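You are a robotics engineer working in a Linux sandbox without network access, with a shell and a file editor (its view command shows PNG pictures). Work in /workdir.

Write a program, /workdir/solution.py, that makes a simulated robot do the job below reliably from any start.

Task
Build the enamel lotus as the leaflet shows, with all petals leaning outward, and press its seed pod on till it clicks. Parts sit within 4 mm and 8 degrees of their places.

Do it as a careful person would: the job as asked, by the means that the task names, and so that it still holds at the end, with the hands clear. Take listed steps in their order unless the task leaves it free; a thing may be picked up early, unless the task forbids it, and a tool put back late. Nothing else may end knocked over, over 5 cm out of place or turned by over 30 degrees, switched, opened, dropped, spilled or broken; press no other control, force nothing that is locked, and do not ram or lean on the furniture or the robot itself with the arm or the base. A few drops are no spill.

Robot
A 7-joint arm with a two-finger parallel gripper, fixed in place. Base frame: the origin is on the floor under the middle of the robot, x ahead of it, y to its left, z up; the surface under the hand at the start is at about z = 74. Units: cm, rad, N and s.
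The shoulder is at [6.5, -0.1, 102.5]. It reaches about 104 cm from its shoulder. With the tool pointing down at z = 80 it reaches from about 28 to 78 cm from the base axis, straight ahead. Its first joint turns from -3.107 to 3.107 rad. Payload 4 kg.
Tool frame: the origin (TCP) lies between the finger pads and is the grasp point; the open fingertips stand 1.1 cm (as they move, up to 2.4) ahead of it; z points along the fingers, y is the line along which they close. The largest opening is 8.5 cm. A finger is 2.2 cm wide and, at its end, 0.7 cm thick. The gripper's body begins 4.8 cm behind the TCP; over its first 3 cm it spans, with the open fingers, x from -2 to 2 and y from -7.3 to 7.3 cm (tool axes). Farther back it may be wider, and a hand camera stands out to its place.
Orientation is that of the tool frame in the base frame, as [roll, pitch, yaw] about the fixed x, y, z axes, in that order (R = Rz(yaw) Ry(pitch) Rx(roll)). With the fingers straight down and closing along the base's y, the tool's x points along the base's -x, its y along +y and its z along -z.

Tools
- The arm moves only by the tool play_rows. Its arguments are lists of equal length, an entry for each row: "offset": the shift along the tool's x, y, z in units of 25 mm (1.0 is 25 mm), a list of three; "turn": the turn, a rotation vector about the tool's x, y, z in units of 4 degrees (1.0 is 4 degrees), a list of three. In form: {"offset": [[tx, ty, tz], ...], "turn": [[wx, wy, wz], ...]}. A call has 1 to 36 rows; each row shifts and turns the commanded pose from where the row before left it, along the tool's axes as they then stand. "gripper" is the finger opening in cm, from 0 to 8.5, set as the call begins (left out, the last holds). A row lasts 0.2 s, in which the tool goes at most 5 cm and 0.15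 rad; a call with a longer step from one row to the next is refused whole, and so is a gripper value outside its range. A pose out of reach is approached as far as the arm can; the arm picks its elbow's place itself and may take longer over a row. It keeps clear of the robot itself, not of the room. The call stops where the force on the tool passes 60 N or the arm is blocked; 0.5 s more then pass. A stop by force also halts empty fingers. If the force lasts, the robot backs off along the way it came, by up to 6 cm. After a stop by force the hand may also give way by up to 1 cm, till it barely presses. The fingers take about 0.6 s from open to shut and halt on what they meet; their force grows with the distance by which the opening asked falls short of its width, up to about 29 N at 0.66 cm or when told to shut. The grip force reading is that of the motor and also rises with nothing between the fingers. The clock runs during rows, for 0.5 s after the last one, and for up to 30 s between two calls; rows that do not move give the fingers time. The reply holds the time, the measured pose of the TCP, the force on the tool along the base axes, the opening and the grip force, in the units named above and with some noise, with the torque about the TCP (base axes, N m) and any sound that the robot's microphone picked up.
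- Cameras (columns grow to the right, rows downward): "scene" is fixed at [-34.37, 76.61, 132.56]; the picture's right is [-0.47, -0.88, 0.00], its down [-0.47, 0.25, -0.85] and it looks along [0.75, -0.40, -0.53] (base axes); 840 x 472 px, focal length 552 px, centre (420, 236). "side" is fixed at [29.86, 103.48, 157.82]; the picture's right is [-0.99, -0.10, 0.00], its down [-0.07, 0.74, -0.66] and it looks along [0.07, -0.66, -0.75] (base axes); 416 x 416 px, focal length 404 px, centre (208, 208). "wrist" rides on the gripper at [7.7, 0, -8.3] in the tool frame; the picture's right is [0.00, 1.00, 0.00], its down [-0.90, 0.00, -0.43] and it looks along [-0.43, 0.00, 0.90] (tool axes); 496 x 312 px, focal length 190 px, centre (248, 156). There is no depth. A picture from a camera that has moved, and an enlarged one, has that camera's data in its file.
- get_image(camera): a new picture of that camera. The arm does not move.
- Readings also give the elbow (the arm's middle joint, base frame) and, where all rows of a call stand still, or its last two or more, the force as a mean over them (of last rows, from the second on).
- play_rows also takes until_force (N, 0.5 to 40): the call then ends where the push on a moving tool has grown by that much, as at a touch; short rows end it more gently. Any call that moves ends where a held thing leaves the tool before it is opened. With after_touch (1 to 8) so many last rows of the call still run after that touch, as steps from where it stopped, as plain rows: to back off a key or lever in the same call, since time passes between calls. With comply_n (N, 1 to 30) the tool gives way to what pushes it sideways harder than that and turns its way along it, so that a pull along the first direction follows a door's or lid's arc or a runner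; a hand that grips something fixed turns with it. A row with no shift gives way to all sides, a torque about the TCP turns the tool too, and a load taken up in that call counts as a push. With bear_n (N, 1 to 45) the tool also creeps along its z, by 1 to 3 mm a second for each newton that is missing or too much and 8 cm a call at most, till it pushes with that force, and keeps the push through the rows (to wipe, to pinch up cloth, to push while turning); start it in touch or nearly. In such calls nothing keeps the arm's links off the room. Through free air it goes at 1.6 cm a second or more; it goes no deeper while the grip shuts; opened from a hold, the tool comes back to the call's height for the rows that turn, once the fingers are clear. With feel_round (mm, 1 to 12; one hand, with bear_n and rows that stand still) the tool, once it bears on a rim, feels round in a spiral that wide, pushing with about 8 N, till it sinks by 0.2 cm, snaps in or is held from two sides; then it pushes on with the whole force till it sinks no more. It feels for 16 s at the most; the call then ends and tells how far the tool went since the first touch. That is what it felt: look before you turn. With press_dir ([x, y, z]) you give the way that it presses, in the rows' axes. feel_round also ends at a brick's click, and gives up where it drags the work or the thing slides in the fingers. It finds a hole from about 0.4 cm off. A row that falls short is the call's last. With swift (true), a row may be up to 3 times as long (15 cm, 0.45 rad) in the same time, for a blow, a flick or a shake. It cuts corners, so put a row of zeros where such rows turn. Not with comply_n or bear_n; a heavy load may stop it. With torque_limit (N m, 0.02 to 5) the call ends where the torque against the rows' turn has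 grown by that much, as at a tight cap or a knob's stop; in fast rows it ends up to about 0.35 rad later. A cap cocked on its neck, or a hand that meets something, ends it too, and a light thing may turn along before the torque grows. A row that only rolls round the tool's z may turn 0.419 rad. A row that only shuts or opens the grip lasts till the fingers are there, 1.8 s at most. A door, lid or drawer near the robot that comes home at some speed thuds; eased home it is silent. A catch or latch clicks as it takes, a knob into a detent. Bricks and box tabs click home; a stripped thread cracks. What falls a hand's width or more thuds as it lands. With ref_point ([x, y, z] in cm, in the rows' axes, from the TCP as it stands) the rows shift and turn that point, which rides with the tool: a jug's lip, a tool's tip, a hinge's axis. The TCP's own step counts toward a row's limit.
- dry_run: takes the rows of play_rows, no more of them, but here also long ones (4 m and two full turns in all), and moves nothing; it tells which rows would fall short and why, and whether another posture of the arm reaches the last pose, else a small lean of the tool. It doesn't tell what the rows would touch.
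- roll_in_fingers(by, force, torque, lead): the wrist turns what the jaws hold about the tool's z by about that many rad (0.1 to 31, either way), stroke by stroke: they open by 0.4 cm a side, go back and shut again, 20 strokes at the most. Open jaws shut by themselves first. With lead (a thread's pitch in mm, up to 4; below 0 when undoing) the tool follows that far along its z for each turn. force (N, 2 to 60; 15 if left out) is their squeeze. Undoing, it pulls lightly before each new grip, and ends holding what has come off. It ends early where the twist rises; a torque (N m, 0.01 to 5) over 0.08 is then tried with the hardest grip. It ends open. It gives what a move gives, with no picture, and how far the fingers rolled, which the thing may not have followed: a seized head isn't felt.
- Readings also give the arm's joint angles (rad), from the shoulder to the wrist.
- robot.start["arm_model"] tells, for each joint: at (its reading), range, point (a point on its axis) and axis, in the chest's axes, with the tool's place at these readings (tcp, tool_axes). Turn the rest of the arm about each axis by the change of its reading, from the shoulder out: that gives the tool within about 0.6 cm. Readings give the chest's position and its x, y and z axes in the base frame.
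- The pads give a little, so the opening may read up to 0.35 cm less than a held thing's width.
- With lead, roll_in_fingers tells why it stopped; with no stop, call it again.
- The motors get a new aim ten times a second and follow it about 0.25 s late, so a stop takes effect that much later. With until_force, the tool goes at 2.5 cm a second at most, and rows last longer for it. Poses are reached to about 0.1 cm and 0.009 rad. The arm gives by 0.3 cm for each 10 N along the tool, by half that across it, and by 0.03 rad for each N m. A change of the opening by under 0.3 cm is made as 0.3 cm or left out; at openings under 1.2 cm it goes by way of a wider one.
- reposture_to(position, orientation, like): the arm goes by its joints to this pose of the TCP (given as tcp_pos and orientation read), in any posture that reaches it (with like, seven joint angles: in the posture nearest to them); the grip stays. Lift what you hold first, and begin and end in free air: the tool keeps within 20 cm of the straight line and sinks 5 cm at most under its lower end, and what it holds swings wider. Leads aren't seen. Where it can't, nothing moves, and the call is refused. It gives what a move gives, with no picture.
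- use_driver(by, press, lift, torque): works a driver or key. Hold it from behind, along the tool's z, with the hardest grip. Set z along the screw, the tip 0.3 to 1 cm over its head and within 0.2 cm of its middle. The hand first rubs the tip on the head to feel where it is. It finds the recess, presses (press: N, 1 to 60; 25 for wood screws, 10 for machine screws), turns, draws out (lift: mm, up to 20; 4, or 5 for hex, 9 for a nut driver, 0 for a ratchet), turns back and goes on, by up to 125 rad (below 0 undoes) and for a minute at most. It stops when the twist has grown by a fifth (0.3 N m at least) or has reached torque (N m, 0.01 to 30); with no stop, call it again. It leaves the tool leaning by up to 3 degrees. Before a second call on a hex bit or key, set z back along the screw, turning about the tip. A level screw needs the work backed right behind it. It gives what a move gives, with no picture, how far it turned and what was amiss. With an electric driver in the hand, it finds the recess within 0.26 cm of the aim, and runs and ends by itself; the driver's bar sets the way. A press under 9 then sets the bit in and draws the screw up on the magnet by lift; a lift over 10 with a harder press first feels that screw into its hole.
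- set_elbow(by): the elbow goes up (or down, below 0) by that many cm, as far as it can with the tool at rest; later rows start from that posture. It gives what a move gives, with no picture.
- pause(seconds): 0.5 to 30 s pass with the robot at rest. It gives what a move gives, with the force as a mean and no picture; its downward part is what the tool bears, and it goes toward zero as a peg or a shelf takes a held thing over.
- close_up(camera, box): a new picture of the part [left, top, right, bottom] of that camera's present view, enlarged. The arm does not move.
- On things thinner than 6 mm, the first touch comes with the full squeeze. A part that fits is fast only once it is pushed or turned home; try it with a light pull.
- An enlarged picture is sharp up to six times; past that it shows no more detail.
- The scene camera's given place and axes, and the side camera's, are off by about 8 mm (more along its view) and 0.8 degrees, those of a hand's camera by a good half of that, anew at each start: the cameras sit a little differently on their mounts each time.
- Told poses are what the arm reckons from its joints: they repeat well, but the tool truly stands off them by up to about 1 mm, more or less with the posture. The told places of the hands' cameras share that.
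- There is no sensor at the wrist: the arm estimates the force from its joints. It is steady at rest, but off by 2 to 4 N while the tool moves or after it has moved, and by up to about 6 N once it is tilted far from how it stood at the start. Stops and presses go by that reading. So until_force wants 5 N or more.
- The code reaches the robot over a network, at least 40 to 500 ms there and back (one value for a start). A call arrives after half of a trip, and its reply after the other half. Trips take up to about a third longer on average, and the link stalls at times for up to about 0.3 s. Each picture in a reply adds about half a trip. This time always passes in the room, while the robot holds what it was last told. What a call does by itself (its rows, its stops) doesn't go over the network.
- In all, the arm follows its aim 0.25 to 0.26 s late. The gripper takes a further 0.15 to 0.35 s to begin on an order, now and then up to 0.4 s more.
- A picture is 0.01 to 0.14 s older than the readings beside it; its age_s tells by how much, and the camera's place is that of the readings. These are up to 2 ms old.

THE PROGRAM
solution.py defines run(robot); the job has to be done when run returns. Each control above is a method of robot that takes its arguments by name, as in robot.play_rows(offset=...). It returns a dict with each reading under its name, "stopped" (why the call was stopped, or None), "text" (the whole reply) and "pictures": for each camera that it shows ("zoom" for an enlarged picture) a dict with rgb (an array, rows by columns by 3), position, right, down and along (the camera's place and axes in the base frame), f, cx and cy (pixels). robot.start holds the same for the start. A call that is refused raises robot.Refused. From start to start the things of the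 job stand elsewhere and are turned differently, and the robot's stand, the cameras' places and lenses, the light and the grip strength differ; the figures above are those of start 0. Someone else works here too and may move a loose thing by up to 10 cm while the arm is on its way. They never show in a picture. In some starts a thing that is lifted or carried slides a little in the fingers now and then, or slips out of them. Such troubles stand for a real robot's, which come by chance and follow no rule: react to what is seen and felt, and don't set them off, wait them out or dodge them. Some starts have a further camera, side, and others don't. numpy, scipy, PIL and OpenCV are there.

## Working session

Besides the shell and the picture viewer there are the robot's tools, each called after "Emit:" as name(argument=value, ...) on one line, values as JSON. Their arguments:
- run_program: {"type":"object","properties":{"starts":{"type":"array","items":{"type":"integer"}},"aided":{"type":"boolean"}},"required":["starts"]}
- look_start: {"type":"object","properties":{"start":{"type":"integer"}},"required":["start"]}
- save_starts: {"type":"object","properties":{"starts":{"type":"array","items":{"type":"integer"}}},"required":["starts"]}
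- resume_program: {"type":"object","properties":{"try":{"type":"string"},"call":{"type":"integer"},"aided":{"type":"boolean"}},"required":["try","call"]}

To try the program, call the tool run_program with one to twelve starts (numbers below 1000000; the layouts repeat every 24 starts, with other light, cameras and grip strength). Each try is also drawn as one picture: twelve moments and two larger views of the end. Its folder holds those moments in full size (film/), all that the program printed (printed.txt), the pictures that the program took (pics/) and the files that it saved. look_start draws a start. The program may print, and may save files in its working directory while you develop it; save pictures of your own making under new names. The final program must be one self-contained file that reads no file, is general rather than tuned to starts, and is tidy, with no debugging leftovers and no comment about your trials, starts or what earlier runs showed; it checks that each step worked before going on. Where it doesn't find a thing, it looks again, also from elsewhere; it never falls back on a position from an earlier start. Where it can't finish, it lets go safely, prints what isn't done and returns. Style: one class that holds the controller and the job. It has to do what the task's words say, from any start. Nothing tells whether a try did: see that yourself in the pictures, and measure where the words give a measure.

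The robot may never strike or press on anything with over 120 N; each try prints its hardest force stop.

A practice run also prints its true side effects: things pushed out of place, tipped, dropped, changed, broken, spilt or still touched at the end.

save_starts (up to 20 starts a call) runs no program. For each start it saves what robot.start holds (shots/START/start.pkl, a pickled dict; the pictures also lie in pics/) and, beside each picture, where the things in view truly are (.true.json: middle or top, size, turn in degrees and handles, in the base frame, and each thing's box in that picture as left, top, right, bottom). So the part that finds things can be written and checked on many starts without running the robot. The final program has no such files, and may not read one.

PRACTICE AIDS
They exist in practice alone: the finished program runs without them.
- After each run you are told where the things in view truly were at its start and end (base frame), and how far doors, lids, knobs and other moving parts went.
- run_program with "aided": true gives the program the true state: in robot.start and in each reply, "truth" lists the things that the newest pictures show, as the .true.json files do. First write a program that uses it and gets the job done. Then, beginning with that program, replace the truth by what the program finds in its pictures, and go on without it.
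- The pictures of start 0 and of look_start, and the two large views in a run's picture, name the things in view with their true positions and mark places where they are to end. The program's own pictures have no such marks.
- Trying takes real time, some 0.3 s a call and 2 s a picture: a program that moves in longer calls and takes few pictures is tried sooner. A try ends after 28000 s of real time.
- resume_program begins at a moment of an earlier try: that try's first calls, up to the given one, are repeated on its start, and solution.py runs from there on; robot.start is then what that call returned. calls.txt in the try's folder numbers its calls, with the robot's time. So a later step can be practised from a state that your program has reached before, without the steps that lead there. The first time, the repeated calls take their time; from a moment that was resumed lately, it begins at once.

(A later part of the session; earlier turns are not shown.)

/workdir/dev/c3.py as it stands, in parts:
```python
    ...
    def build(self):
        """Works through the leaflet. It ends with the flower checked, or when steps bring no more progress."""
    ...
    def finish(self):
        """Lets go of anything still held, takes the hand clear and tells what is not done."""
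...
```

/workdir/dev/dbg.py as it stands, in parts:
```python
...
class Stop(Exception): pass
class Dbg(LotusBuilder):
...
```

```bash
cd /workdir && sed -n 1120,1400p solution.py
```

```text
            *((2.5 * UP, width, 0.55, UP, twist, range(45, 136, 15), spins[::2], offsets)
              for twist, width in ((30, 4.5), (-30, 4.5), (60, 5.3), (-60, 5.3)))]


@lru_cache(maxsize=None)
def holds(kind):
    """The ways to hold a part, with the fingertips level with the two places that they are to press."""
    body, found = MODELS[kind].body, []
    for centre, width, cost, axis, twist, pitches, rolls, offsets in hold_families(kind):
        for pitch, roll, offset in grid(rad(pitches), rad(rolls), offsets):
            R = rot(axis * roll) @ rot([rad(twist), 0, 0]) @ rot([0, np.pi - pitch, 0])
            across = R[:, 1] if kind == "pod" else np.array([0.0, 1.0, 0.0])
            contacts = (np.outer([0.5, -0.5], width * across) @ R) + [offset, 0, 0]
            found.append(Record(R=R, tips=centre - offset * R[:, 0], contacts=contacts,
                                cost=cost + (0 if kind == "pod" else 0.6 * abs(roll)),
                                wings=body[np.abs(body[:, 1]) > width / 2 + 0.2]))
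    return found


def firmness(contacts, depth):
    """How well the pads cover the places that they press, with the fingertips `depth` beyond them."""
    inside = min((depth - contacts[:, 2]).min(), (PAD_HALF + 0.2 - np.abs(contacts[:, 0])).min())
    return min(inside, 0.5 + 0.5 * (inside - 0.5), 0.75)


# ---------------------------------------------------------------- the controller and the job

class LotusBuilder:
    """Finds the stand and the parts, and builds the lotus. A setback is raised as RuntimeError."""

    def __init__(self, robot):
        self.robot = robot
        self.chain = arm_chain(robot.start)
        self.reading = robot.start
        self.aim = tool_pose(robot.start)
        self.settled = True
        self.random = np.random.default_rng(1)
        self.mount, self.camera_places, self.gains = np.eye(4), [], np.ones(3)
        self.table = TABLE_HEIGHT
        self.plate = self.leaflet = self.top = self.held = self.doubted_board = None
        self.boards, self.parts, self.failed_grasps, self.drags = [], [], [], []
        self.flower, self.flower_in_doubt, self.clicked = set(), False, False

    # ------------------------------------------------------------ moving

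    @property
    def tool(self):
        return tool_pose(self.reading)

    @property
    def hand(self):
        opening = float(np.clip(round(self.reading["grip_width"], 1), 0, WIDE_OPEN))
        return hand_boxes(opening, opening)

    @property
    def down(self):
        """Straight down, in the tool's axes."""
        return (-self.aim[2, :3]).tolist()

    @property
    def heard_click(self):
        return any(sound in str(self.reading.get("heard")) for sound in ("snap", "click"))

    def stoppage(self):
        """The setback of a move that did not arrive, with the reason that the robot gives."""
        return RuntimeError(str(self.reading["stopped"] or "the hand fell short of a pose").split(";")[0])

    def play(self, offsets, turns, **options):
        self.reading = self.robot.play_rows(offset=offsets, turn=turns, **options)
        self.settled = False

    def move(self, target, step=3.0, **options):
        """Goes straight to a pose. Tells whether it got there without a stop."""
        start = self.aim
        turn, shift = rot_vector(start[:3, :3].T @ target[:3, :3]), target[:3, 3] - start[:3, 3]
        count = int(np.clip(np.ceil(max(np.linalg.norm(shift) / step, np.linalg.norm(turn) / 0.1)), 1, 36))
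        offsets = [((start[:3, :3] @ rot(turn * k / count)).T @ shift / count / 2.5).tolist() for k in range(count)]
        self.play(offsets, [(turn / count / rad(4)).tolist()] * count, **options)
        arrived = (not self.reading["stopped"] and np.linalg.norm(self.tool[:3, 3] - target[:3, 3]) < 0.7
                   and turn_between(self.tool, target) < 0.05)
        self.aim = target if arrived else self.tool
        return arrived

    def stay(self, rows, **options):
        self.play([[0, 0, 0]] * rows, [[0, 0, 0]] * rows, **options)

    def grip(self, opening):
        self.stay(5, gripper=float(opening))
        return self.reading["grip_width"]

    def rest(self):
        """Lets the arm come to rest, and takes its pose for the commanded one where the two have parted."""
        if not self.settled:
            self.reading = self.robot.pause(seconds=0.6)
            self.settled = True
            if np.linalg.norm(self.tool[:3, 3] - self.aim[:3, 3]) > 0.1 or turn_between(self.tool, self.aim) > 0.012:
                self.aim = self.tool

    def extent(self, T):
        """Points round the hand and what it holds."""
        held = [apply(self.held.grip, MODELS[self.held.kind].body[::6])] if self.held else []
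        return apply(T, np.vstack([self.hand.corners, *held]))

    def headroom(self, T):
        """How far the hand, and what it holds, stays above all that may stand on the table."""
        points = self.extent(T)
        roof = np.full(len(points), self.table + (6.0 if self.held else 10.0))
        tall = [(middle(part) + 4.5 * UP, 6) for part in self.parts]
        if self.plate is not None:
            tall.append((self.plate[:3, 3] + 7.7 * UP, 14))
        for top, radius in tall:
            beside = np.maximum(0, np.linalg.norm(points[:, :2] - top[:2], axis=1) - radius)
            roof = np.maximum(roof, top[2] - 1.5 * beside)
        return (points[:, 2] - roof).min()

    def clearance(self, T):
        return min(self.headroom(T), self.room_clearance(self.extent(T)) - WALL_MARGIN)

    def from_edge(self, points):
        """How far inside the table's near edge and ends each point lies."""
        x, y, _ = apply(inverse(self.top.frame), points).T
        return np.min([y, x - self.top.ends[0], self.top.ends[1] - x], axis=0)

    def room_clearance(self, points):
        """How far the points stay from the leaflet and from the walls round the table."""
        if self.top is None:
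            return np.inf
        along = apply(inverse(self.top.frame), points)[:, 0]
        return min(leaflet_distance(self.leaflet, points).min() - 1.0,
                   along.min() - self.top.ends[0], self.top.ends[1] - along.max())

    def raised(self, T, rise):
        """A pose higher up, and nearer the robot where the arm would not reach that."""
        wrist = T[:3, 3] + rise * UP - WRIST_BACK * T[:3, 2] - self.chain.shoulder
        return shifted(T, rise * UP - max(0, np.linalg.norm(wrist) - 70) * 1.1 * level(heading(wrist)))

    def lifted(self, T, spare=1.0):
        """The pose raised till the arm can travel from it."""
        for _ in range(8):
            missing = spare - self.headroom(T)
            if missing < 0.05:
                break
            T = self.raised(T, min(missing, 3))
        return T

    def hub(self, q):
        """A posture over the table's near side, facing the same way as `q`."""
        return np.array([q[0], 0.35, 0, 1.45, 0, 1.3, np.clip(q[4] + q[6], -2.6, 2.6)])

    def exposure(self, T):
        """How far past the table's edge the part in the fingers could bounce, if it fell from here."""
        if not self.held:
            return 0.0
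        place = apply(T @ self.held.grip, MODELS[self.held.kind].middle)
        return max(0.0, place[2] - self.table + 3 - self.from_edge(place[None])[0])

    def fault(self, postures):
        """How much a way through these postures lacks in clearance, and how much more exposed it is than its ends."""
        steps = [forward(self.chain, q)[0] for a, b in zip(postures, postures[1:])
                 for q in np.linspace(a, b, int(np.abs(b - a).max() / 0.08) + 3)]
        clearances, exposures = np.array([(self.clearance(T), self.exposure(T)) for T in steps]).T
        return (10 * max(0, min(-0.5, *clearances[[0, -1]]) - clearances.min())
                + max(0, exposures.max() - exposures[[0, -1]].max() - 1))

    def halfway(self, here, there):
        """A posture between two others, on an arc round the arm's foot, with the hand low and over the table."""
        q = (here + there) / 2
        R = forward(self.chain, q)[0][:3, :3]
        ends = np.array([forward(self.chain, end)[0][:3, 3] - self.chain.shoulder for end in (here, there)])
        place = np.hypot(*ends.T[:2]).mean() * level(np.mean([heading(end) for end in ends])) + ends[:, 2].min() * UP
        choices = []
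        for righted, inward in product((0, 0.3, 0.6), (0, 4, 8) if self.held else (0,)):
            T = pose(rot(righted * np.cross(R[:, 2], -UP)) @ R, self.chain.shoulder + place)
            T = self.lifted(self.raised(shifted(T, inward * self.top.frame[:3, 1]) if inward else T, 0), 2.0)
            choices.append((10 * max(0, 1 - self.clearance(T)) + self.exposure(T) + 0.2 * inward + 4 * righted, T))
        solved = (solve_arm(self.chain, T, q) for _, T in sorted(choices, key=lambda choice: choice[0]))
        return next((exact for exact in solved if exact is not None), q)

    def low_route(self, here, there, splits):
        """Postures on a low way, which is halved till each piece is good."""
        if splits == 0 or self.fault([here, there]) == 0:
            return [there]
        q = self.halfway(here, there)
        return self.low_route(here, q, splits - 1) + self.low_route(q, there, splits - 1)

    def route(self, here, there):
        """The postures on a way that is clear of everything and carries a part low over the table."""
        routes = [self.low_route(here, there, 4 if self.held else 1)]
        if self.fault([here] + routes[0]) > 0:
            routes += [[self.hub((here + there) / 2), there], [self.hub(here), self.hub(there), there]]
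        return min(routes, key=lambda route: self.fault([here] + route))

    def travel(self, target, posture):
        """Goes by the joints, clear of everything, to a pose in free air."""
        if self.headroom(self.aim) < 0.5:
            self.move(self.lifted(self.aim))
        exact = solve_arm(self.chain, target, posture)
        posture = posture if exact is None else exact
        for q in self.route(np.array(self.reading["joint angles"]), posture)[:-1]:
            self.reposture(forward(self.chain, q)[0], q)
        self.reposture(target, posture)

    def reposture(self, target, posture, splits=2):
        """One move by the joints. If refused it is halved, and at last left to the arm's own choice."""
        like = {"like": [float(angle) for angle in posture]} if splits >= 0 else {}
        try:
            self.reading = self.robot.reposture_to(
                position=target[:3, 3].tolist(),
                orientation=Rotation.from_matrix(target[:3, :3]).as_euler("xyz").tolist(), **like)
        except self.robot.Refused as refusal:
            if splits < 0:
                raise RuntimeError(f"no way to a pose: {refusal}") from None
            if splits > 0:
                between = (np.array(self.reading["joint angles"]) + posture) / 2
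                self.reposture(forward(self.chain, between)[0], between, splits - 1)
            self.reposture(target, posture, splits - 1)
        self.settled = False
        if self.reading["stopped"] or np.linalg.norm(self.tool[:3, 3] - target[:3, 3]) > 1.0:
            self.aim = self.tool
            raise self.stoppage()
        self.aim = target

    # ------------------------------------------------------------ looking

    def look(self, point=None, half=None):
        """A wrist picture: the whole view, or enlarged to `half` cm above and below a point."""
        self.rest()
        if point is None:
            picture = self.robot.get_image(camera="wrist")["pictures"]["wrist"]
        else:
            lens = self.robot.start["pictures"]["wrist"]
            size = np.array(lens["rgb"].shape[1::-1])
            local = apply(inverse(self.tool @ WRIST_CAMERA @ self.mount), point)
            depth = max(local[2], 2.0)
            reach = size / 2 * np.clip(2 * lens["f"] * half / depth / size[1], 1 / 6, 0.95)
            middle = np.clip(lens["f"] * local[:2] / depth + [lens["cx"], lens["cy"]], reach, size - reach)
            box = np.r_[middle - reach, middle + reach].round().astype(int).tolist()
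            picture = self.robot.close_up(camera="wrist", box=box)["pictures"]["zoom"]
        self.camera_places.append(apply(inverse(self.tool), picture["position"]))
        return make_view(picture, self.mount, self.hand, np.mean(self.camera_places, axis=0), self.gains)

    def stand_off(self, target, distance, side, slant, spin, above=0.28):
        """Takes the camera to look at a point, as nearly as it can in the way asked. Tells whether it could.

        `side` and `spin` count from the heading toward the robot.
        """
        toward = heading(self.chain.shoulder - target)
        changes = grid(*[0.15 * np.arange(-4, 5)] * 2, [0.0, 0.25, 0.5])
        for change in changes[np.argsort(np.linalg.norm(changes, axis=1), kind="stable")]:
            lean = slant * level(toward + side) + change[0] * level(toward) + change[1] * level(toward + np.pi / 2)
            T = looking_pose(target, distance, heading(lean), np.linalg.norm(lean),
                             toward + spin * (1 - 2 * change[2]), above)
            posture = posture_along(self.chain, [T]) if self.clearance(T) > -0.5 else None
            if posture is not None:
                self.travel(T, posture)
                return True
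        return False

    # ------------------------------------------------------------ finding the stand

    def sight_plate(self, centre):
        """Looks closely at the plate near `centre`; gives the view and the plate's pose, or None."""
        view = self.look(centre, 10)
        plate, share = fit_outline([view], match_slots(view, centre), STAND_OUTLINE, FINE[:3] * 2 + FINE, UPRIGHT)
        return (view, plate) if share > 0.5 else None

    def find_stand(self):
        middle = np.r_[self.chain.shoulder[:2] + [45, 0], self.table + PLATE_HEIGHT]
        views = [make_view(picture) for picture in self.robot.start["pictures"].values()]
        for bearing in (0, 0.7, -0.7, 1.4, -1.4, None):
            for centre in green_discs(views, middle, 80):
                if self.stand_off(centre, 34, 0, 0.1, 0):
                    for disc in green_discs([self.look()], centre, 16)[:1]:
                        sighting = self.sight_plate(disc)
                        if sighting:
                            self.plate = sighting[1]
                            return
            if bearing is not None:
                self.stand_off(np.r_[self.chain.shoulder[:2], self.table] + 52 * level(bearing), 48, 0, 0.2, 0)
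                views = [self.look()]
        raise RuntimeError("the stand was not found")
```

```bash
cd /workdir && cat dev/dbg.py; cat dev/mk.sh; cat dev/tl.py; head -20 runs/039_start130/calls.txt; ls runs/039_start130/pics | head -5; cat runs/039_start130/pics/$(ls runs/039_start130/pics | grep json | sed -n 20p)
```

```text
import pickle, time, traceback, warnings
warnings.filterwarnings("ignore", "Gimbal")
np.set_printoptions(precision=2, suppress=True, linewidth=200)
def ds(T): return f"{T[:3,3]} {Rotation.from_matrix(T[:3,:3]).as_euler('xyz',degrees=True).round(1)}"
class Stop(Exception): pass
class Dbg(LotusBuilder):
    tag = ''; limit = 9999; maxset = 14
    def __init__(self, robot):
        self.log = []; self.lines = []; self.short = []; self.states = []; self.t0 = time.time(); self.nset = 0
        super().__init__(robot)
    def note(self, *a): self.lines.append(f"{self.reading['time_s']:.0f} v{len(self.log)-1} " + ' '.join(str(x) for x in a))
    def look(self, point=None, half=None):
        v = super().look(point, half)
        self.log.append(dict(tag=self.tag, rgb=(v.rgb/self.gains).round().clip(0,255).astype('u1'), f=v.f, centre=v.centre, told=v.told, tool=v.tool, mount=self.mount, gain=self.gains, grip=self.reading['grip_width'], t=self.reading['time_s'], truth=self.reading.get('truth'), fits=[]))
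        return v
    def play(self, offsets, turns, **o):
        super().play(offsets, turns, **o); r = self.reading
        snd = [l for l in r['text'].split('\n') if any(w in l.lower() for w in ('sound', 'click', 'thud', 'heard', 'since'))]
        if r['stopped'] or snd or 'bear_n' in o or o.get('gripper') == 0 or o.get('until_force', 99) < 10:
            self.note('  play', {k: v for k, v in o.items() if k != 'press_dir'}, 'stop:', str(r['stopped'])[:75], 'F', r['contact_force'], 'w', r['grip_width'], 'z', r['tcp_pos'][2], *snd)
    def move(self, target, step=3.0, **o):
        ok = super().move(target, step, **o); d = self.tool[:3, 3] - target[:3, 3]
        if not self.reading['stopped'] and (np.linalg.norm(d) > .2 or not ok): self.note('  OFF', ok, d, '%.3f' % turn_between(self.tool, target), np.array(self.reading['joint angles']), [l for l in self.reading['text'].split('\n') if 'short' in l])
        return ok
    def route(self, here, there):
        r = super().route(here, there)
        if self.held:
            S = [forward(self.chain, q)[0] for a, b in zip([here] + r, r) for q in np.linspace(a, b, 12)]; P = np.array(S)[:, :3, 3]
            self.note('  route', len(r), 'edge %.0f' % self.from_edge(P).min(), 'top %.0f' % P[:, 2].max(), 'clear %.1f' % min(map(self.clearance, S)))
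        return r
    def reposture(self, *a, **k):
        try: super().reposture(*a, **k)
        except RuntimeError: self.note('  reposture', self.reading['stopped'], self.reading['tcp_pos']); raise
    def tagged(name):
        def f(self, *a, **k):
            old, self.tag = self.tag, name
            if name in ('fetch', 'deliver', 'inspect_flower'):
                self.states.append(dict(v=len(self.log), name=name, held=self.held and Record(**{**vars(self.held), 'sightings': []}), **{k: pickle.loads(pickle.dumps(getattr(self, k))) for k in ('parts', 'flower', 'plate', 'boards', 'failed_grasps', 'drags')}))
                if len(self.states) > self.limit or self.nset > self.maxset: raise Stop()
            if name in ('insert', 'set_down', 'press_on'): self.short.append(self.held.kind[0] + a[0].on[0].upper() + 'c' * int(self.held.shut < 2)); self.note(name, self.held.kind, a[0].on, a[0].key, ds(a[0].pose), 'tilt %d' % np.degrees(angle_between(self.tool[:3, 2], -UP)))
            if name in ('drag', 'put_away', 'follow_stand'): self.nset += .5; self.short.append(name.upper()); self.note(name, *([a[0].spot, a[0].way, '%.0f' % np.degrees(heading(a[0].motion[:, 0])), 'tilt %d' % np.degrees(angle_between(a[0].tool[:3, 2], -UP)), ds(a[0].part.pose)] if a else []))
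            try:
                r = getattr(LotusBuilder, name)(self, *a, **k)
                if name in ('examine', 'inspect_flower'): self.note(name, *a, ' '.join('%s%.2f' % (p.kind[0], getattr(p, 'share', 0)) for p in self.parts), 'flower', len(self.flower)); self.short.append(name[0])
                return r
            except RuntimeError as e:
                if name in ('fetch', 'deliver', 'recover', 'inspect_flower'): self.note('SETBACK', e); self.short.append('!'); self.nset += 1
                raise
            finally: self.tag = old
        return f
    for _n in ('calibrate', 'survey_room', 'examine', 'fetch', 'deliver', 'insert', 'set_down', 'press_on', 'inspect_flower', 'drag', 'put_away', 'follow_stand', 'recover'):
        locals()[_n] = tagged(_n)
    def plan(self, parts, near=None):
        p = super().plan(parts, near)
        if p:
            g = p.grasp; m = MODELS[g.part.kind]
            self.note('plan' if near is None else ' replan', g.part.kind, middle(g.part), '->', p.goal.on, 'shut', g.shut, 'worth %.2f %.2f' % (g.worth, p.worth), 'tilt %d' % np.degrees(angle_between(g.tool[:3, 2], -UP)), 'grip', ds(g.grip))
        else: self.note('plan NONE'); self.short.append('0')
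        return p
    def renew(self, view, part):
        old = part.pose; ok = super().renew(view, part); self.log[-1]['fits'].append((part.kind, part.pose))
        self.note(' renew', ok, middle(part) - apply(old, MODELS[part.kind].middle), '%.1f' % np.degrees(turn_between(old, part.pose)))
        if not ok: self.short.append('?')
        return ok
    def sight_held(self, view):
        old = self.held.grip; super().sight_held(view); h = self.held; T = view.tool @ h.grip; self.log[-1]['fits'].append((h.kind, T))
        self.note('  held n%d %.2f' % (len(h.sightings), fit_part([view], h.kind, view.tool @ h.rough, (), FINE[-1:]).share), 'tab moved', apply(h.grip, TAB_END) - apply(old, TAB_END), 'turn', np.degrees(rot_vector(h.grip[:3, :3] @ old[:3, :3].T)).round(1), 'vs rough', apply(h.grip, TAB_END) - apply(h.rough, TAB_END))
    def sight_goal(self, goal):
        old = goal.pose; super().sight_goal(goal); self.note('  goal', (inverse(old) @ goal.pose)[:2, 3], '%.1f' % np.degrees(turn_between(old, goal.pose)))
    def line_up(self, goal, h):
        old = goal.pose; super().line_up(goal, h); self.log[-1]['goal'] = goal.pose; self.note('  slot', (inverse(old) @ goal.pose)[:2, 3])
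    def push_tab(self, goal, depth, aside, force):
        r = (self.tool @ self.held.grip) if depth < 1 else None
        if depth < 1: self.rest(); r = (apply(inverse(goal.pose) @ self.tool @ self.held.grip, TAB_END) - aside @ goal.pose[:3, :3])[:2]
        d = super().push_tab(goal, depth, aside, force); self.note('  push', round(depth, 2), 'res', r, 'reached %.2f' % d); self.log[-1]['goal'] = goal.pose; self.log[-1]['fits'].append((self.held.kind, self.tool @ self.held.grip))
        if d < depth - .33: self.short[-1] += 'x'
        return d
    def find_seated(self, views, key, play=0.35):
        ok = super().find_seated(views, key, play)
        if key in self.flower or ok:
            seat = self.plate @ SEATS[key]; fit = ok or fit_part(views, key[0], seat, body_points(self.parts + self.seated_parts(but=key)), COARSE[2:] + FINE[2:])
            l = f"{key} {bool(ok)} {fit.share:.2f} {ds(inverse(seat) @ fit.pose)}"
            if not any(l in x for x in self.lines[-12:]): self.note('  seated', l)
        return ok
    def draw_out(self):
        a = self.aim; super().draw_out(); d = self.aim[:3, 3] - a[:3, 3]
        if self.aim is not a: self.short.append('OUT%.0f' % np.linalg.norm(d)); self.note('draw_out', d, 'r %.1f' % self.from_stand(self.held_points()).min())
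    def dump(self, **more):
        open('notes.txt', 'w').write('\n'.join(self.lines) + '\n')
        pickle.dump(dict(views=self.log, states=self.states, mount=self.mount, plate=self.plate, boards=self.boards, top=self.top, leaflet=self.leaflet,
                         start={k: v for k, v in self.robot.start.items() if k != 'pictures'}, **more), open('log.pkl', 'wb'))
def run(robot):
    b = Dbg(robot)
    try: b.build()
    except Stop: print('STOP')
    except Exception: print(traceback.format_exc()[-500:])
    else: b.finish()
    print(' '.join(b.short), 'flower', len(b.flower), 'real', round(time.time() - b.t0)); b.dump()
cat dev/p1.py dev/p2.py dev/p3.py $(ls dev/p4.py dev/p5.py dev/p6.py 2>/dev/null) dev/c1.py $(ls dev/c2.py dev/c3.py 2>/dev/null) "$@" > solution.py
# timeline of a final-build run: tl.py run from to
import sys,json,glob,numpy as np
run='runs/'+sys.argv[1]; a,b=int(sys.argv[2]),int(sys.argv[3])
C=[l.split() for l in open(run+'/calls.txt')]
P=sorted(glob.glob(run+'/pics/*.json'),key=lambda p:int(p.split('/')[-1].split('_')[0]))
P=[p for p in P if not p.split('/')[-1].startswith('000')]
o=''; last=None
for c in C:
    n=int(c[0]); name=c[3]
    o+={'play_rows':'m','pause':'.','reposture_to':'R'}.get(name,'')
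    if name in('close_up','get_image'):
        f=P.pop(0); j=json.load(open(f)); p=np.array(j['position'])
        if a<=float(c[1])<=b or (a<0 and o=='mm.' and last is not None):
            print(n,c[1],o,f.split('/')[-1][:-5],np.round(p,0),np.round(j['along'],1),round(j['f']))
        o=''; last=p
1 7.3 s reposture_to
2 8.5 s pause
3 8.6 s get_image
4 8.8 s close_up
5 12.3 s reposture_to
6 13.5 s pause
7 13.7 s close_up
8 20.2 s reposture_to
9 21.5 s pause
10 21.6 s close_up
11 24.4 s reposture_to
12 25.6 s pause
13 25.8 s close_up
14 28.8 s reposture_to
15 30.0 s pause
16 30.1 s close_up
17 38.3 s reposture_to
18 39.5 s pause
19 39.6 s close_up
20 47.6 s reposture_to
000_scene.json
000_scene.png
000_side.json
000_side.png
000_wrist.json
{"position": [23.12, 64.44, 112.94], "right": [0.4773, 0.8763, -0.066], "down": [0.8784, -0.4739, 0.062], "along": [0.0231, -0.0875, -0.9959], "f": 282.3, "cx": 250.2, "cy": 232.4, "age_s": 0.031}
```

```bash
cd /workdir && sed -n '/def recover/,$p' solution.py; python3 - <<'E'
for r in ('039_start130','039_start133'):
    C=[l.split() for l in open('runs/'+r+'/calls.txt')]
    o=''
    for c in C:
        n=int(c[0])
        if n%100==1: o+='\n%4d %6s '%(n,c[1])
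        o+={'play_rows':'m','pause':'.','reposture_to':'R','close_up':'z','get_image':'W'}.get(c[3],'?')
    print(r,o)
print(set(' '.join(c[3:]) for c in C))
E
```

```text
    def recover(self):
        """After a setback: gets clear, and looks for the part if it has fallen."""
        place = self.tool[:3, 3]
        self.move(self.lifted(self.aim), step=1.5)
        if self.held and self.grip(0) < self.held.shut - 1.0:
            self.held = None
            self.flower_in_doubt |= bool(self.from_stand(place) < 20)
            self.examine(place, 16)
        elif self.held:
            self.held.setbacks += 1

    def build(self):
        """Works through the leaflet. It ends with the flower checked, or when steps bring no more progress."""
        most, idle, troubled = 0, 0, False
        while idle < PATIENCE:
            try:
                if troubled:
                    troubled = False
                    self.recover()
                elif not self.boards:
                    self.calibrate()
                    self.survey_room()
                    self.search(MODELS)
                elif self.held:
                    self.deliver()
                elif self.flower_in_doubt:
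                    self.inspect_flower()
                elif self.next_kind():
                    self.fetch(self.next_kind())
                else:
                    return
            except (RuntimeError, self.robot.Refused) as setback:
                print(f"Setback: {setback}.")
                troubled = True
            idle = 0 if len(self.flower) > most else idle + 1
            most = max(most, len(self.flower))
        raise RuntimeError("repeated attempts brought no progress")

    def finish(self):
        """Lets go of anything still held, takes the hand clear and tells what is not done."""
        try:
            if self.held:
                self.put_away()
            self.move(self.raised(self.lifted(self.aim), 8))
        except (RuntimeError, self.robot.Refused) as setback:
            print(f"The hand could not be taken clear: {setback}.")
        missing = [f"{count} x {NAMES[kind]}" for kind in WANTED
                   if (count := WANTED[kind] - sum(key[0] == kind for key in self.flower))]
        print(f"Not in place: {', '.join(missing)}." if missing else "The lotus is built and its pod has clicked.")


def run(robot):
    builder = LotusBuilder(robot)
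    try:
        builder.build()
    except Exception as failure:  # Whatever ends the job, the hand has to let go and get clear.
        print(f"Giving up: {failure}.")
    builder.finish()
039_start130 
   1    7.3 R.WzR.zR.zR.zR.zR.zR.zR.zR.zRRR.WR.WR.WR.WR.zR.zR.zR.zR.zR.zmRRRm.zmmmmm.zRRR.zzRm.zm.zmm.zm.zmmm.zm
 101  212.9 mRRm.zmmmmm.zRR.zzRm.zm.zmm.zm.zmmm.zmmRRm.zmmmmm.zRRRR.zzRm.zm.zmm.zm.zmmm.zmmRRRRRm.zmmmmm.zRR.zzR
 201  391.6 m.zm.zmm.zm.zmmm.zmmRRm.zmmmmm.RRR.m.mmmmmmRR.zR.zR.zmRm.zmmmmm.zRRR.zzRm.zm.zmm.zm.zmmm.zmR.zR.zR.z
 301  607.1 mRm.zmmmmm.zRRR.zzRm.zm.zmm.zm.zmmm.zmmRRm.zmmmmm.zRRR.zzRm.zm.zmm.zm.zmmm.zmmRRm.zmmmmm.zRRR.zzRm.z
 401  777.1 m.zmm.zm.zmmm.zmRRm.zmmmmm.zRRRRRR.zm.zmmmmmmR.zRR.zRR.zmmRm.zmmmmm.zRRRR.zzRm.zm.zmm.zm.zmmm.zmmRmm
 501  953.2 Rm.zmmmmm.zRR.zzRm.zm.zmm.zm.zmmm.zmRRm.zmmmmm.zRRRRR.zzRm.zm.zmm.zm.zmmm.zmmRRm.zmmmmm.zRRR.zzRm.zm
 601 1126.6 .zmm.zm.zmmm.zmRRm.zmmmmm.R.m.mmmmmmR.zRR.zR.zmRm.zmmmmm.zRRRR.zzRm.zm.zmm.zm.zmmm.zmmRRm.zmmmmm.zRR
 701 1300.1 R.zzRm.zm.zmm.zm.zmmm.zR.zR.zR.zmRm.zmmmmm.zRRRR.zm.zmmmmmmR.zRR.zRR.zmmRm.zmmmmm.zRR.zm.zmmmmmmmRRm
 801 1539.6 .zmmmmm.zRR.zzRm.zm.zmmmmmm.zmR.zR.zR.zm
039_start133 
   1    5.1 R.WzR.zR.zR.zR.zR.zR.zR.zR.zR.WR.WR.WR.WR.zR.zR.zR.zR.zR.zmRRRm.zmmmmm.zRRR.zzRm.zm.zmm.zm.zmmm.zmmR
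 101  223.4 Rm.zmmmmm.zR.zzRm.zm.zmm.zm.zmmm.zmmRRm.zmmmmm.zRRR.zzRm.zm.zmm.zm.zmmm.zmmRRm.zmmmmm.R.m.mmmmmmR.zR
 201  403.1 .zRR.zmRm.zmmmmmmmR.zR.zR.zmRm.zmmmmm.R.m.mmmmmmRR.zRRRR.zRR.zmRm.zmmmmm.zRRRR.zzRm.zm.zmm.zm.zmmm.z
 301  600.0 mmRRm.zmmmm.mR.zR.zmRR.zmmRm.zmmmm.mR.zR.zRR.zmmRRm.zmmmmm.RR.m.mmmmmmR.zR.zmRR.zmmRRm.zmmmmm.zRRR.z
 401  836.7 zRm.zm.zmm.zm.zmmm.zmmRRm.zmmmmm.zRmmR.zR.zR.zR.zR.zR.zmRm.zmmmm.mRR.zRR.zmR.zmmRm.zmmmm.mR.zRR.zmR.
 501 1075.1 zmmRRm.zmmmm.mR.zRR.zmR.zmmRm.zmmmmm.R.m.mmmmmmRR.zRRRR.zR.zmRm.zmmmmm.RRR.m.mmmmmmRR.zRRRR.zR.zmRm.
 601 1299.0 zmmmmm.zRR.zzRm.zm.zmm.zm.zmmm.zmmRRm.zmmmmm.zRR.zzRm.zm.zmm.zm.zmmm.zmR.zR.zR.zmRm.zmmmmm.zRRRR.zzR
 701 1502.5 m.zm.zmm.zm.zmmm.zmmRRm.zmmmmm.zRRRR.zzRm.zm.zmm.zm.zmmm.zmmRRm.zmmmmm.zRR.zzRm.zm.zmm.zm.zmmm.zmRRm
 801 1665.8 .zmmmmm.RRRR.m.mmmmmmR.zR.zRR.zmmRRm.zmmmmm.zR.zm.zmmmmmmR.zR.zRR.zmmRRm.zmmmmm.zRRR.zzRm.zm.zmm.zm.
 901 1855.3 zmmm.zmmRRm.zmmmmm.zRR.zzRm.zm.zmm.zm.zmmm.zmRRm.zmmmmm.zRRRmmR.zR.zR.zmRRm.zmmmmm.RRRRRRR.m.mmmmmmR
1001 2056.1 .zR.zRRR.zmmRRm.zmmmmm.zRRRR.zzRm.zm.zmm.zm.zmmm.zmmRRm.zmmmmm.zRR.zzRm.zm.zmm.zmm.zm.zmm.zm.zmmm.zm
1101 2220.5 mRRm.zmmmm.mR.zRR.zRR.zmRm.zmmmmm.R.m.mmmmmmR.zR.zRR.zmmRm.zmmmmm.R.m.mmmmmmR.zR.zRR.zmmRm.zmmmmm.RR
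1201 2434.3 R.m.mmmmmmRR.zR.zRR.zmmRRm.zmmmmm.zRRR.zzRm.zm.zmm.zm.zmmm.zmmRmmRm.zmmmmm.zRR.zzRm.zm.zmm.zm.zmmm.z
1301 2619.2 R.zR.zR.zmRm.zmmmmm.zRRRRRRR.zm.zmmmmmmmRRm.zmmmmm.zRRR.zzRm.zm.zmmmmmm.zmR.zR.zR.zm
{'close_up', 'get_image', 'reposture_to', 'pause', 'play_rows'}
```

```bash
cd /workdir && python3 - <<'E'
import re
for r in ('039_start130','039_start133'):
    C=[l.split() for l in open('runs/'+r+'/calls.txt')]
    o=''.join({'play_rows':'m','pause':'.','reposture_to':'R','close_up':'z','get_image':'W'}[c[3]] for c in C)
    for m in re.finditer('RmmRm',o):
        print(r,[' '.join(c) for c in C[m.start()-3:m.end()+1]])
E
cat > solution.py <<'E'
def run(robot):
    print(robot.start["text"])
    print(robot.start["stopped"])
E
```

```text
039_start130 ['495 930.0 s close_up', '496 934.9 s play_rows', '497 935.9 s play_rows', '498 941.6 s reposture_to', '499 942.4 s play_rows', '500 946.6 s play_rows', '501 953.2 s reposture_to', '502 954.0 s play_rows', '503 955.2 s pause']
039_start133 ['1260 2536.6 s close_up', '1261 2540.5 s play_rows', '1262 2542.2 s play_rows', '1263 2548.3 s reposture_to', '1264 2549.9 s play_rows', '1265 2553.5 s play_rows', '1266 2560.1 s reposture_to', '1267 2560.9 s play_rows', '1268 2562.1 s pause']
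```

Emit:
resume_program(try="runs/039_start130", call=498)

```text
start 130: the program ran to its end; ended at 941 s after 0 calls; force stops 0; side effects: none; picture: runs/040_start130/film.png
truly, at the start (base frame, cm): lotus stand middle [37.6, 41.4, 78.5], turned 156.0 degrees; large petal middle [0.7, 63.3, 75.5], turned -127.0 degrees; large petal middle [18.9, 80.4, 74.5], turned -62.0 degrees; large petal middle [30.7, 64.7, 74.7], turned -42.0 degrees; large petal middle [7.4, 57.8, 75.5], turned -125.0 degrees; large petal middle [22.8, 67.7, 75.2], turned -67.0 degrees; small petal middle [67.9, 35.4, 75.2], turned -116.0 degrees; small petal middle [44.5, 23.2, 75.4], turned -144.0 degrees; small petal middle [66.6, 14.9, 75.3], turned 72.0 degrees; small petal middle [57.0, 26.7, 76.1], turned 99.0 degrees; small petal middle [61.8, 39.4, 75.3], turned 72.0 degrees; seed pod middle [80.1, 10.0, 75.5], turned -64.0 degrees; small petal board middle [60.8, 25.1, 75.2], turned -40.0 degrees; large petal board middle [14.6, 66.4, 75.2], turned -40.0 degrees
truly, at the end (base frame, cm): lotus stand middle [37.6, 41.4, 78.5], turned 156.0 degrees; large petal middle [40.4, 47.9, 83.7], turned 66.0 degrees; large petal middle [31.4, 37.8, 83.7], turned -150.0 degrees; large petal middle [44.7, 40.7, 83.7], turned -6.0 degrees; large petal middle [39.1, 34.4, 83.7], turned -78.0 degrees; large petal middle [32.2, 46.1, 83.7], turned 138.0 degrees; small petal middle [67.9, 35.4, 75.2], turned -116.0 degrees; small petal middle [9.8, 60.8, 79.1], turned 50.0 degrees; small petal middle [41.0, 43.4, 84.4], turned 30.0 degrees; small petal middle [57.0, 26.7, 76.1], turned 99.0 degrees; small petal middle [33.7, 41.8, 84.4], turned 174.0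 degrees; seed pod middle [80.1, 10.0, 75.5], turned -64.0 degrees; large petal board middle [14.5, 66.4, 75.2], turned -40.0 degrees
time_s: 940.5
tcp_pos: [1.02, 46.06, 103.95]
orientation: [3.115, -0.031, 2.441]
contact_force: [0.2, 1.8, -1.9]
moment: [-0.35, 0.14, 0.05]
grip_width: 5.15
grip_force: 0.1
joint angles: [1.614, 0.354, -0.086, 1.445, 0.028, 1.304, 0.74]
elbow: [5.92, 14.61, 142.01]
chest position: [-0.01, 0.01, 102.48]
chest axes: [[1.0, 0.0, 0.0], [0.0, 1.0, 0.0], [0.0, 0.0, 1.0]]
stops so far: 1
None
```

Emit:
resume_program(try="runs/039_start130", call=497)

```text
start 130: the program ran to its end; ended at 931 s after 0 calls; force stops 0; side effects: none; picture: runs/041_start130/film.png
truly, at the start (base frame, cm): lotus stand middle [37.6, 41.4, 78.5], turned 156.0 degrees; large petal middle [0.7, 63.3, 75.5], turned -127.0 degrees; large petal middle [18.9, 80.4, 74.5], turned -62.0 degrees; large petal middle [30.7, 64.7, 74.7], turned -42.0 degrees; large petal middle [7.4, 57.8, 75.5], turned -125.0 degrees; large petal middle [22.8, 67.7, 75.2], turned -67.0 degrees; small petal middle [67.9, 35.4, 75.2], turned -116.0 degrees; small petal middle [44.5, 23.2, 75.4], turned -144.0 degrees; small petal middle [66.6, 14.9, 75.3], turned 72.0 degrees; small petal middle [57.0, 26.7, 76.1], turned 99.0 degrees; small petal middle [61.8, 39.4, 75.3], turned 72.0 degrees; seed pod middle [80.1, 10.0, 75.5], turned -64.0 degrees; small petal board middle [60.8, 25.1, 75.2], turned -40.0 degrees; large petal board middle [14.6, 66.4, 75.2], turned -40.0 degrees
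truly, at the end (base frame, cm): lotus stand middle [37.6, 41.4, 78.5], turned 156.0 degrees; large petal middle [40.4, 47.9, 83.7], turned 66.0 degrees; large petal middle [31.4, 37.8, 83.7], turned -150.0 degrees; large petal middle [44.7, 40.7, 83.7], turned -6.0 degrees; large petal middle [39.1, 34.4, 83.7], turned -78.0 degrees; large petal middle [32.2, 46.1, 83.7], turned 138.0 degrees; small petal middle [67.9, 35.4, 75.2], turned -116.0 degrees; small petal middle [9.8, 60.8, 79.1], turned 50.0 degrees; small petal middle [41.0, 43.4, 84.4], turned 30.0 degrees; small petal middle [57.0, 26.7, 76.1], turned 99.0 degrees; small petal middle [33.7, 41.8, 84.4], turned 174.0 degrees; seed pod middle [80.1, 10.0, 75.5], turned -64.0 degrees; large petal board middle [14.5, 66.4, 75.2], turned -40.0 degrees
time_s: 931.4
tcp_pos: [4.84, 55.23, 87.33]
orientation: [3.087, -1.216, 0.906]
contact_force: [0.1, 2.3, -0.3]
moment: [-0.13, -0.01, -0.02]
grip_width: 5.15
grip_force: 0.1
joint angles: [1.874, 0.937, -0.34, 2.035, -1.276, -1.415, 0.3]
elbow: [-3.48, 32.41, 127.61]
joints allow a turn about the tool's z of: [3.491, -0.698]
chest position: [-0.01, 0.01, 102.48]
chest axes: [[1.0, 0.0, 0.0], [0.0, 1.0, 0.0], [0.0, 0.0, 1.0]]
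stops so far: 1
None
```

View /workdir/runs/040_start130/film.png

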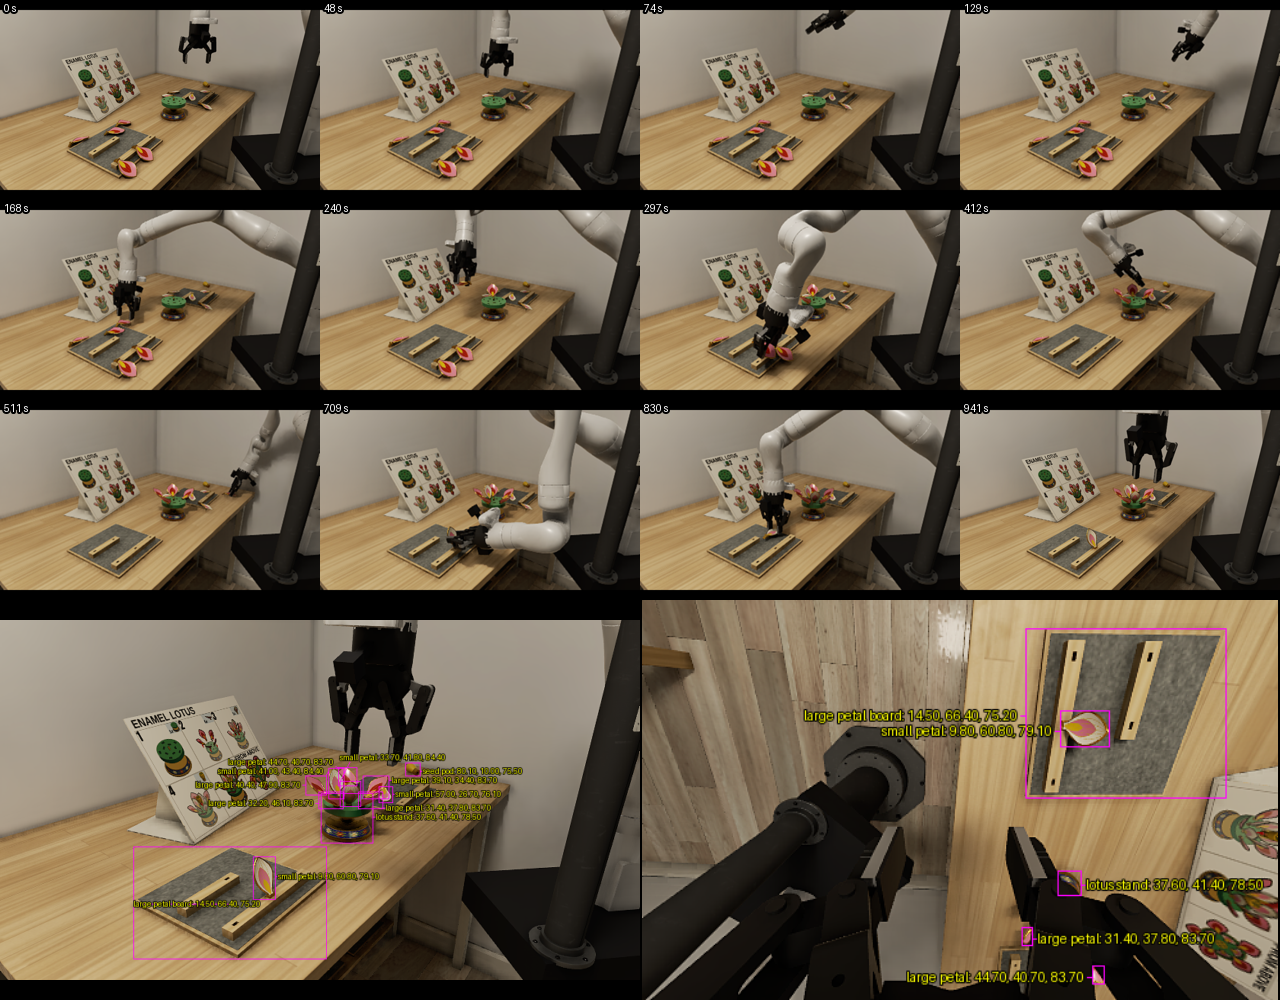

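Emit:
resume_program(try="runs/039_start130", call=496)

```text
start 130: the program ran to its end; ended at 930 s after 0 calls; force stops 0; side effects: none; picture: runs/042_start130/film.png
truly, at the start (base frame, cm): lotus stand middle [37.6, 41.4, 78.5], turned 156.0 degrees; large petal middle [0.7, 63.3, 75.5], turned -127.0 degrees; large petal middle [18.9, 80.4, 74.5], turned -62.0 degrees; large petal middle [30.7, 64.7, 74.7], turned -42.0 degrees; large petal middle [7.4, 57.8, 75.5], turned -125.0 degrees; large petal middle [22.8, 67.7, 75.2], turned -67.0 degrees; small petal middle [67.9, 35.4, 75.2], turned -116.0 degrees; small petal middle [44.5, 23.2, 75.4], turned -144.0 degrees; small petal middle [66.6, 14.9, 75.3], turned 72.0 degrees; small petal middle [57.0, 26.7, 76.1], turned 99.0 degrees; small petal middle [61.8, 39.4, 75.3], turned 72.0 degrees; seed pod middle [80.1, 10.0, 75.5], turned -64.0 degrees; small petal board middle [60.8, 25.1, 75.2], turned -40.0 degrees; large petal board middle [14.6, 66.4, 75.2], turned -40.0 degrees
truly, at the end (base frame, cm): lotus stand middle [37.6, 41.4, 78.5], turned 156.0 degrees; large petal middle [40.4, 47.9, 83.7], turned 66.0 degrees; large petal middle [31.4, 37.8, 83.7], turned -150.0 degrees; large petal middle [44.7, 40.7, 83.7], turned -6.0 degrees; large petal middle [39.1, 34.4, 83.7], turned -78.0 degrees; large petal middle [32.2, 46.1, 83.7], turned 138.0 degrees; small petal middle [67.9, 35.4, 75.2], turned -116.0 degrees; small petal middle [9.8, 60.8, 79.1], turned 50.0 degrees; small petal middle [41.0, 43.4, 84.4], turned 30.0 degrees; small petal middle [57.0, 26.7, 76.1], turned 99.0 degrees; small petal middle [33.7, 41.8, 84.4], turned 174.0 degrees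; seed pod middle [80.1, 10.0, 75.5], turned -64.0 degrees; large petal board middle [14.5, 66.4, 75.2], turned -40.0 degrees
time_s: 930.4
tcp_pos: [4.78, 55.24, 82.62]
orientation: [3.087, -1.218, 0.906]
contact_force: [1.4, 4.7, -0.7]
mean force: [1.36, 4.69, -0.69]
moment: [-0.31, 0.03, -0.32]
grip_width: 5.15
grip_force: 0.1
joint angles: [1.887, 1.059, -0.319, 2.007, -1.232, -1.445, 0.211]
elbow: [-4.89, 34.99, 123.2]
joints allow a turn about the tool's z of: [3.491, -0.175]
chest position: [-0.01, 0.01, 102.48]
chest axes: [[1.0, 0.0, 0.0], [0.0, 1.0, 0.0], [0.0, 0.0, 1.0]]
stops so far: 1
None
```

```bash
cd /workdir && cp dev/dbg.py dev/dbg2.py && cat >> dev/dbg2.py <<'E'

class Spy:
    def __init__(self, robot):
        self._r = robot; self.n = 0; self.last = robot.start; self.hits = 0
        self.start = robot.start; self.Refused = robot.Refused
    def __getattr__(self, name):
        f = getattr(self._r, name)
        def g(**k):
            r = f(**k); self.n += 1
            s = str(r.get('stopped'))
            if 'block' in s or 'body' in r['text']:
                l = self.last
                print('CALL', self.n, name, {a: b for a, b in k.items() if a not in ('offset', 'turn')}, 'rows', len(k.get('offset', [])), [fr.name for fr in traceback.extract_stack()][-8:-1])
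                print(' before', l['tcp_pos'], l['orientation'], l['joint angles'], l['contact_force'])
                print(r['text'])
                self.hits += 1
            self.last = r
            if self.hits and self.n > getattr(self, 'first', 1e9) + 12: raise Stop()
            if self.hits and not hasattr(self, 'first'): self.first = self.n
            return r
        return g
def run(robot):
    b = Dbg(Spy(robot))
    try: b.build()
    except Stop: print('STOP')
    except Exception: print(traceback.format_exc()[-500:])
    else: b.finish()
    print(' '.join(b.short), 'flower', len(b.flower)); open('notes.txt', 'w').write('\n'.join(b.lines) + '\n')
E
sh dev/mk.sh dev/dbg2.py && python3 -m py_compile solution.py && echo ok
```

```text
ok
```

Emit:
run_program(starts=[130,133])

```text
start 130: the program ran to its end; ended at 1566 s after 816 calls; force stops 0; side effects: none; picture: runs/043_start130/film.png
truly, at the start (base frame, cm): lotus stand middle [37.6, 41.4, 78.5], turned 156.0 degrees; large petal middle [0.7, 63.3, 75.5], turned -127.0 degrees; large petal middle [18.9, 80.4, 74.5], turned -62.0 degrees; large petal middle [30.7, 64.7, 74.7], turned -42.0 degrees; large petal middle [7.4, 57.8, 75.5], turned -125.0 degrees; large petal middle [22.8, 67.7, 75.2], turned -67.0 degrees; small petal middle [67.9, 35.4, 75.2], turned -116.0 degrees; small petal middle [44.5, 23.2, 75.4], turned -144.0 degrees; small petal middle [66.6, 14.9, 75.3], turned 72.0 degrees; small petal middle [57.0, 26.7, 76.1], turned 99.0 degrees; small petal middle [61.8, 39.4, 75.3], turned 72.0 degrees; seed pod middle [80.1, 10.0, 75.5], turned -64.0 degrees; small petal board middle [60.8, 25.1, 75.2], turned -40.0 degrees; large petal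 board middle [14.6, 66.4, 75.2], turned -40.0 degrees
truly, at the end (base frame, cm): lotus stand middle [37.6, 41.4, 78.5], turned 156.0 degrees; large petal middle [32.2, 46.1, 83.7], turned 138.0 degrees; large petal middle [31.4, 37.8, 83.7], turned -150.0 degrees; large petal middle [40.4, 47.9, 83.7], turned 66.0 degrees; large petal middle [39.1, 34.4, 83.7], turned -78.0 degrees; large petal middle [44.7, 40.7, 83.7], turned -6.0 degrees; small petal middle [36.7, 45.2, 84.4], turned 102.0 degrees; small petal middle [33.6, 41.8, 84.4], turned 174.0 degrees; small petal middle [40.5, 38.8, 84.4], turned -42.0 degrees; small petal middle [40.9, 43.4, 84.4], turned 30.0 degrees; small petal middle [35.9, 37.8, 84.4], turned -114.0 degrees; seed pod middle [37.6, 41.4, 84.1], turned -125.0 degrees; small petal board middle [60.6, 25.0, 75.2], turned -41.0 degrees
Setback: the fingers did not close on the small petal.
The lotus is built and its pod has clicked.
e e lS lS lSx lS lTc e lS i sS sS sR sS e ! sR sS sTc e sR sS i pT e pE pS i flower 11

start 133: the program ran to its end; ended at 1900 s after 993 calls; force stops 0; side effects: none; picture: runs/043_start133/film.png
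truly, at the start (base frame, cm): lotus stand middle [39.6, 41.1, 78.5], turned -104.0 degrees; large petal middle [6.6, 61.3, 75.1], turned -46.0 degrees; large petal middle [24.2, 53.8, 75.2], turned -32.0 degrees; large petal middle [20.7, 70.7, 75.3], turned 165.0 degrees; large petal middle [33.4, 57.3, 75.1], turned -68.0 degrees; large petal middle [28.4, 75.4, 74.4], turned -85.0 degrees; small petal middle [65.5, 33.4, 75.3], turned -47.0 degrees; small petal middle [74.1, 23.6, 75.4], turned 2.0 degrees; small petal middle [65.4, 0.5, 74.5], turned -52.0 degrees; small petal middle [48.7, 20.3, 75.3], turned 94.0 degrees; small petal middle [78.5, 19.5, 75.3], turned -176.0 degrees; seed pod middle [68.7, 13.3, 76.4], turned 147.0 degrees; large petal board middle [21.1, 61.9, 75.2], turned -51.0 degrees
truly, at the end (base frame, cm): lotus stand middle [39.5, 41.0, 78.5], turned -103.0 degrees; large petal middle [32.5, 42.5, 83.7], turned 167.0 degrees; large petal middle [38.8, 48.1, 83.7], turned 95.0 degrees; large petal middle [44.2, 35.6, 83.7], turned -49.0 degrees; large petal middle [46.0, 43.8, 83.7], turned 23.0 degrees; large petal middle [35.9, 34.8, 83.7], turned -121.0 degrees; small petal middle [39.9, 37.1, 84.4], turned -85.0 degrees; small petal middle [43.3, 40.1, 84.4], turned -13.0 degrees; small petal middle [36.9, 43.9, 84.4], turned 131.0 degrees; small petal middle [41.5, 44.3, 84.4], turned 59.0 degrees; small petal middle [35.9, 39.4, 84.4], turned -157.0 degrees; seed pod middle [39.5, 41.0, 84.1], turned 144.0 degrees; small petal board middle [64.6, 20.0, 75.2], turned -45.0 degrees; lotus leaflet middle [56.8, 66.8, 87.3], turned -39.0 degrees
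Setback: stopped in row 3: the held thing left the tool.
The lotus is built and its pod has clicked.
e e lS lS lS lTc e lS lTc e lR lS i sS sR sS sTc e sT e sT ! e sR sS sR sS sTc e sT e sR sS i pE pS i flower 11
```

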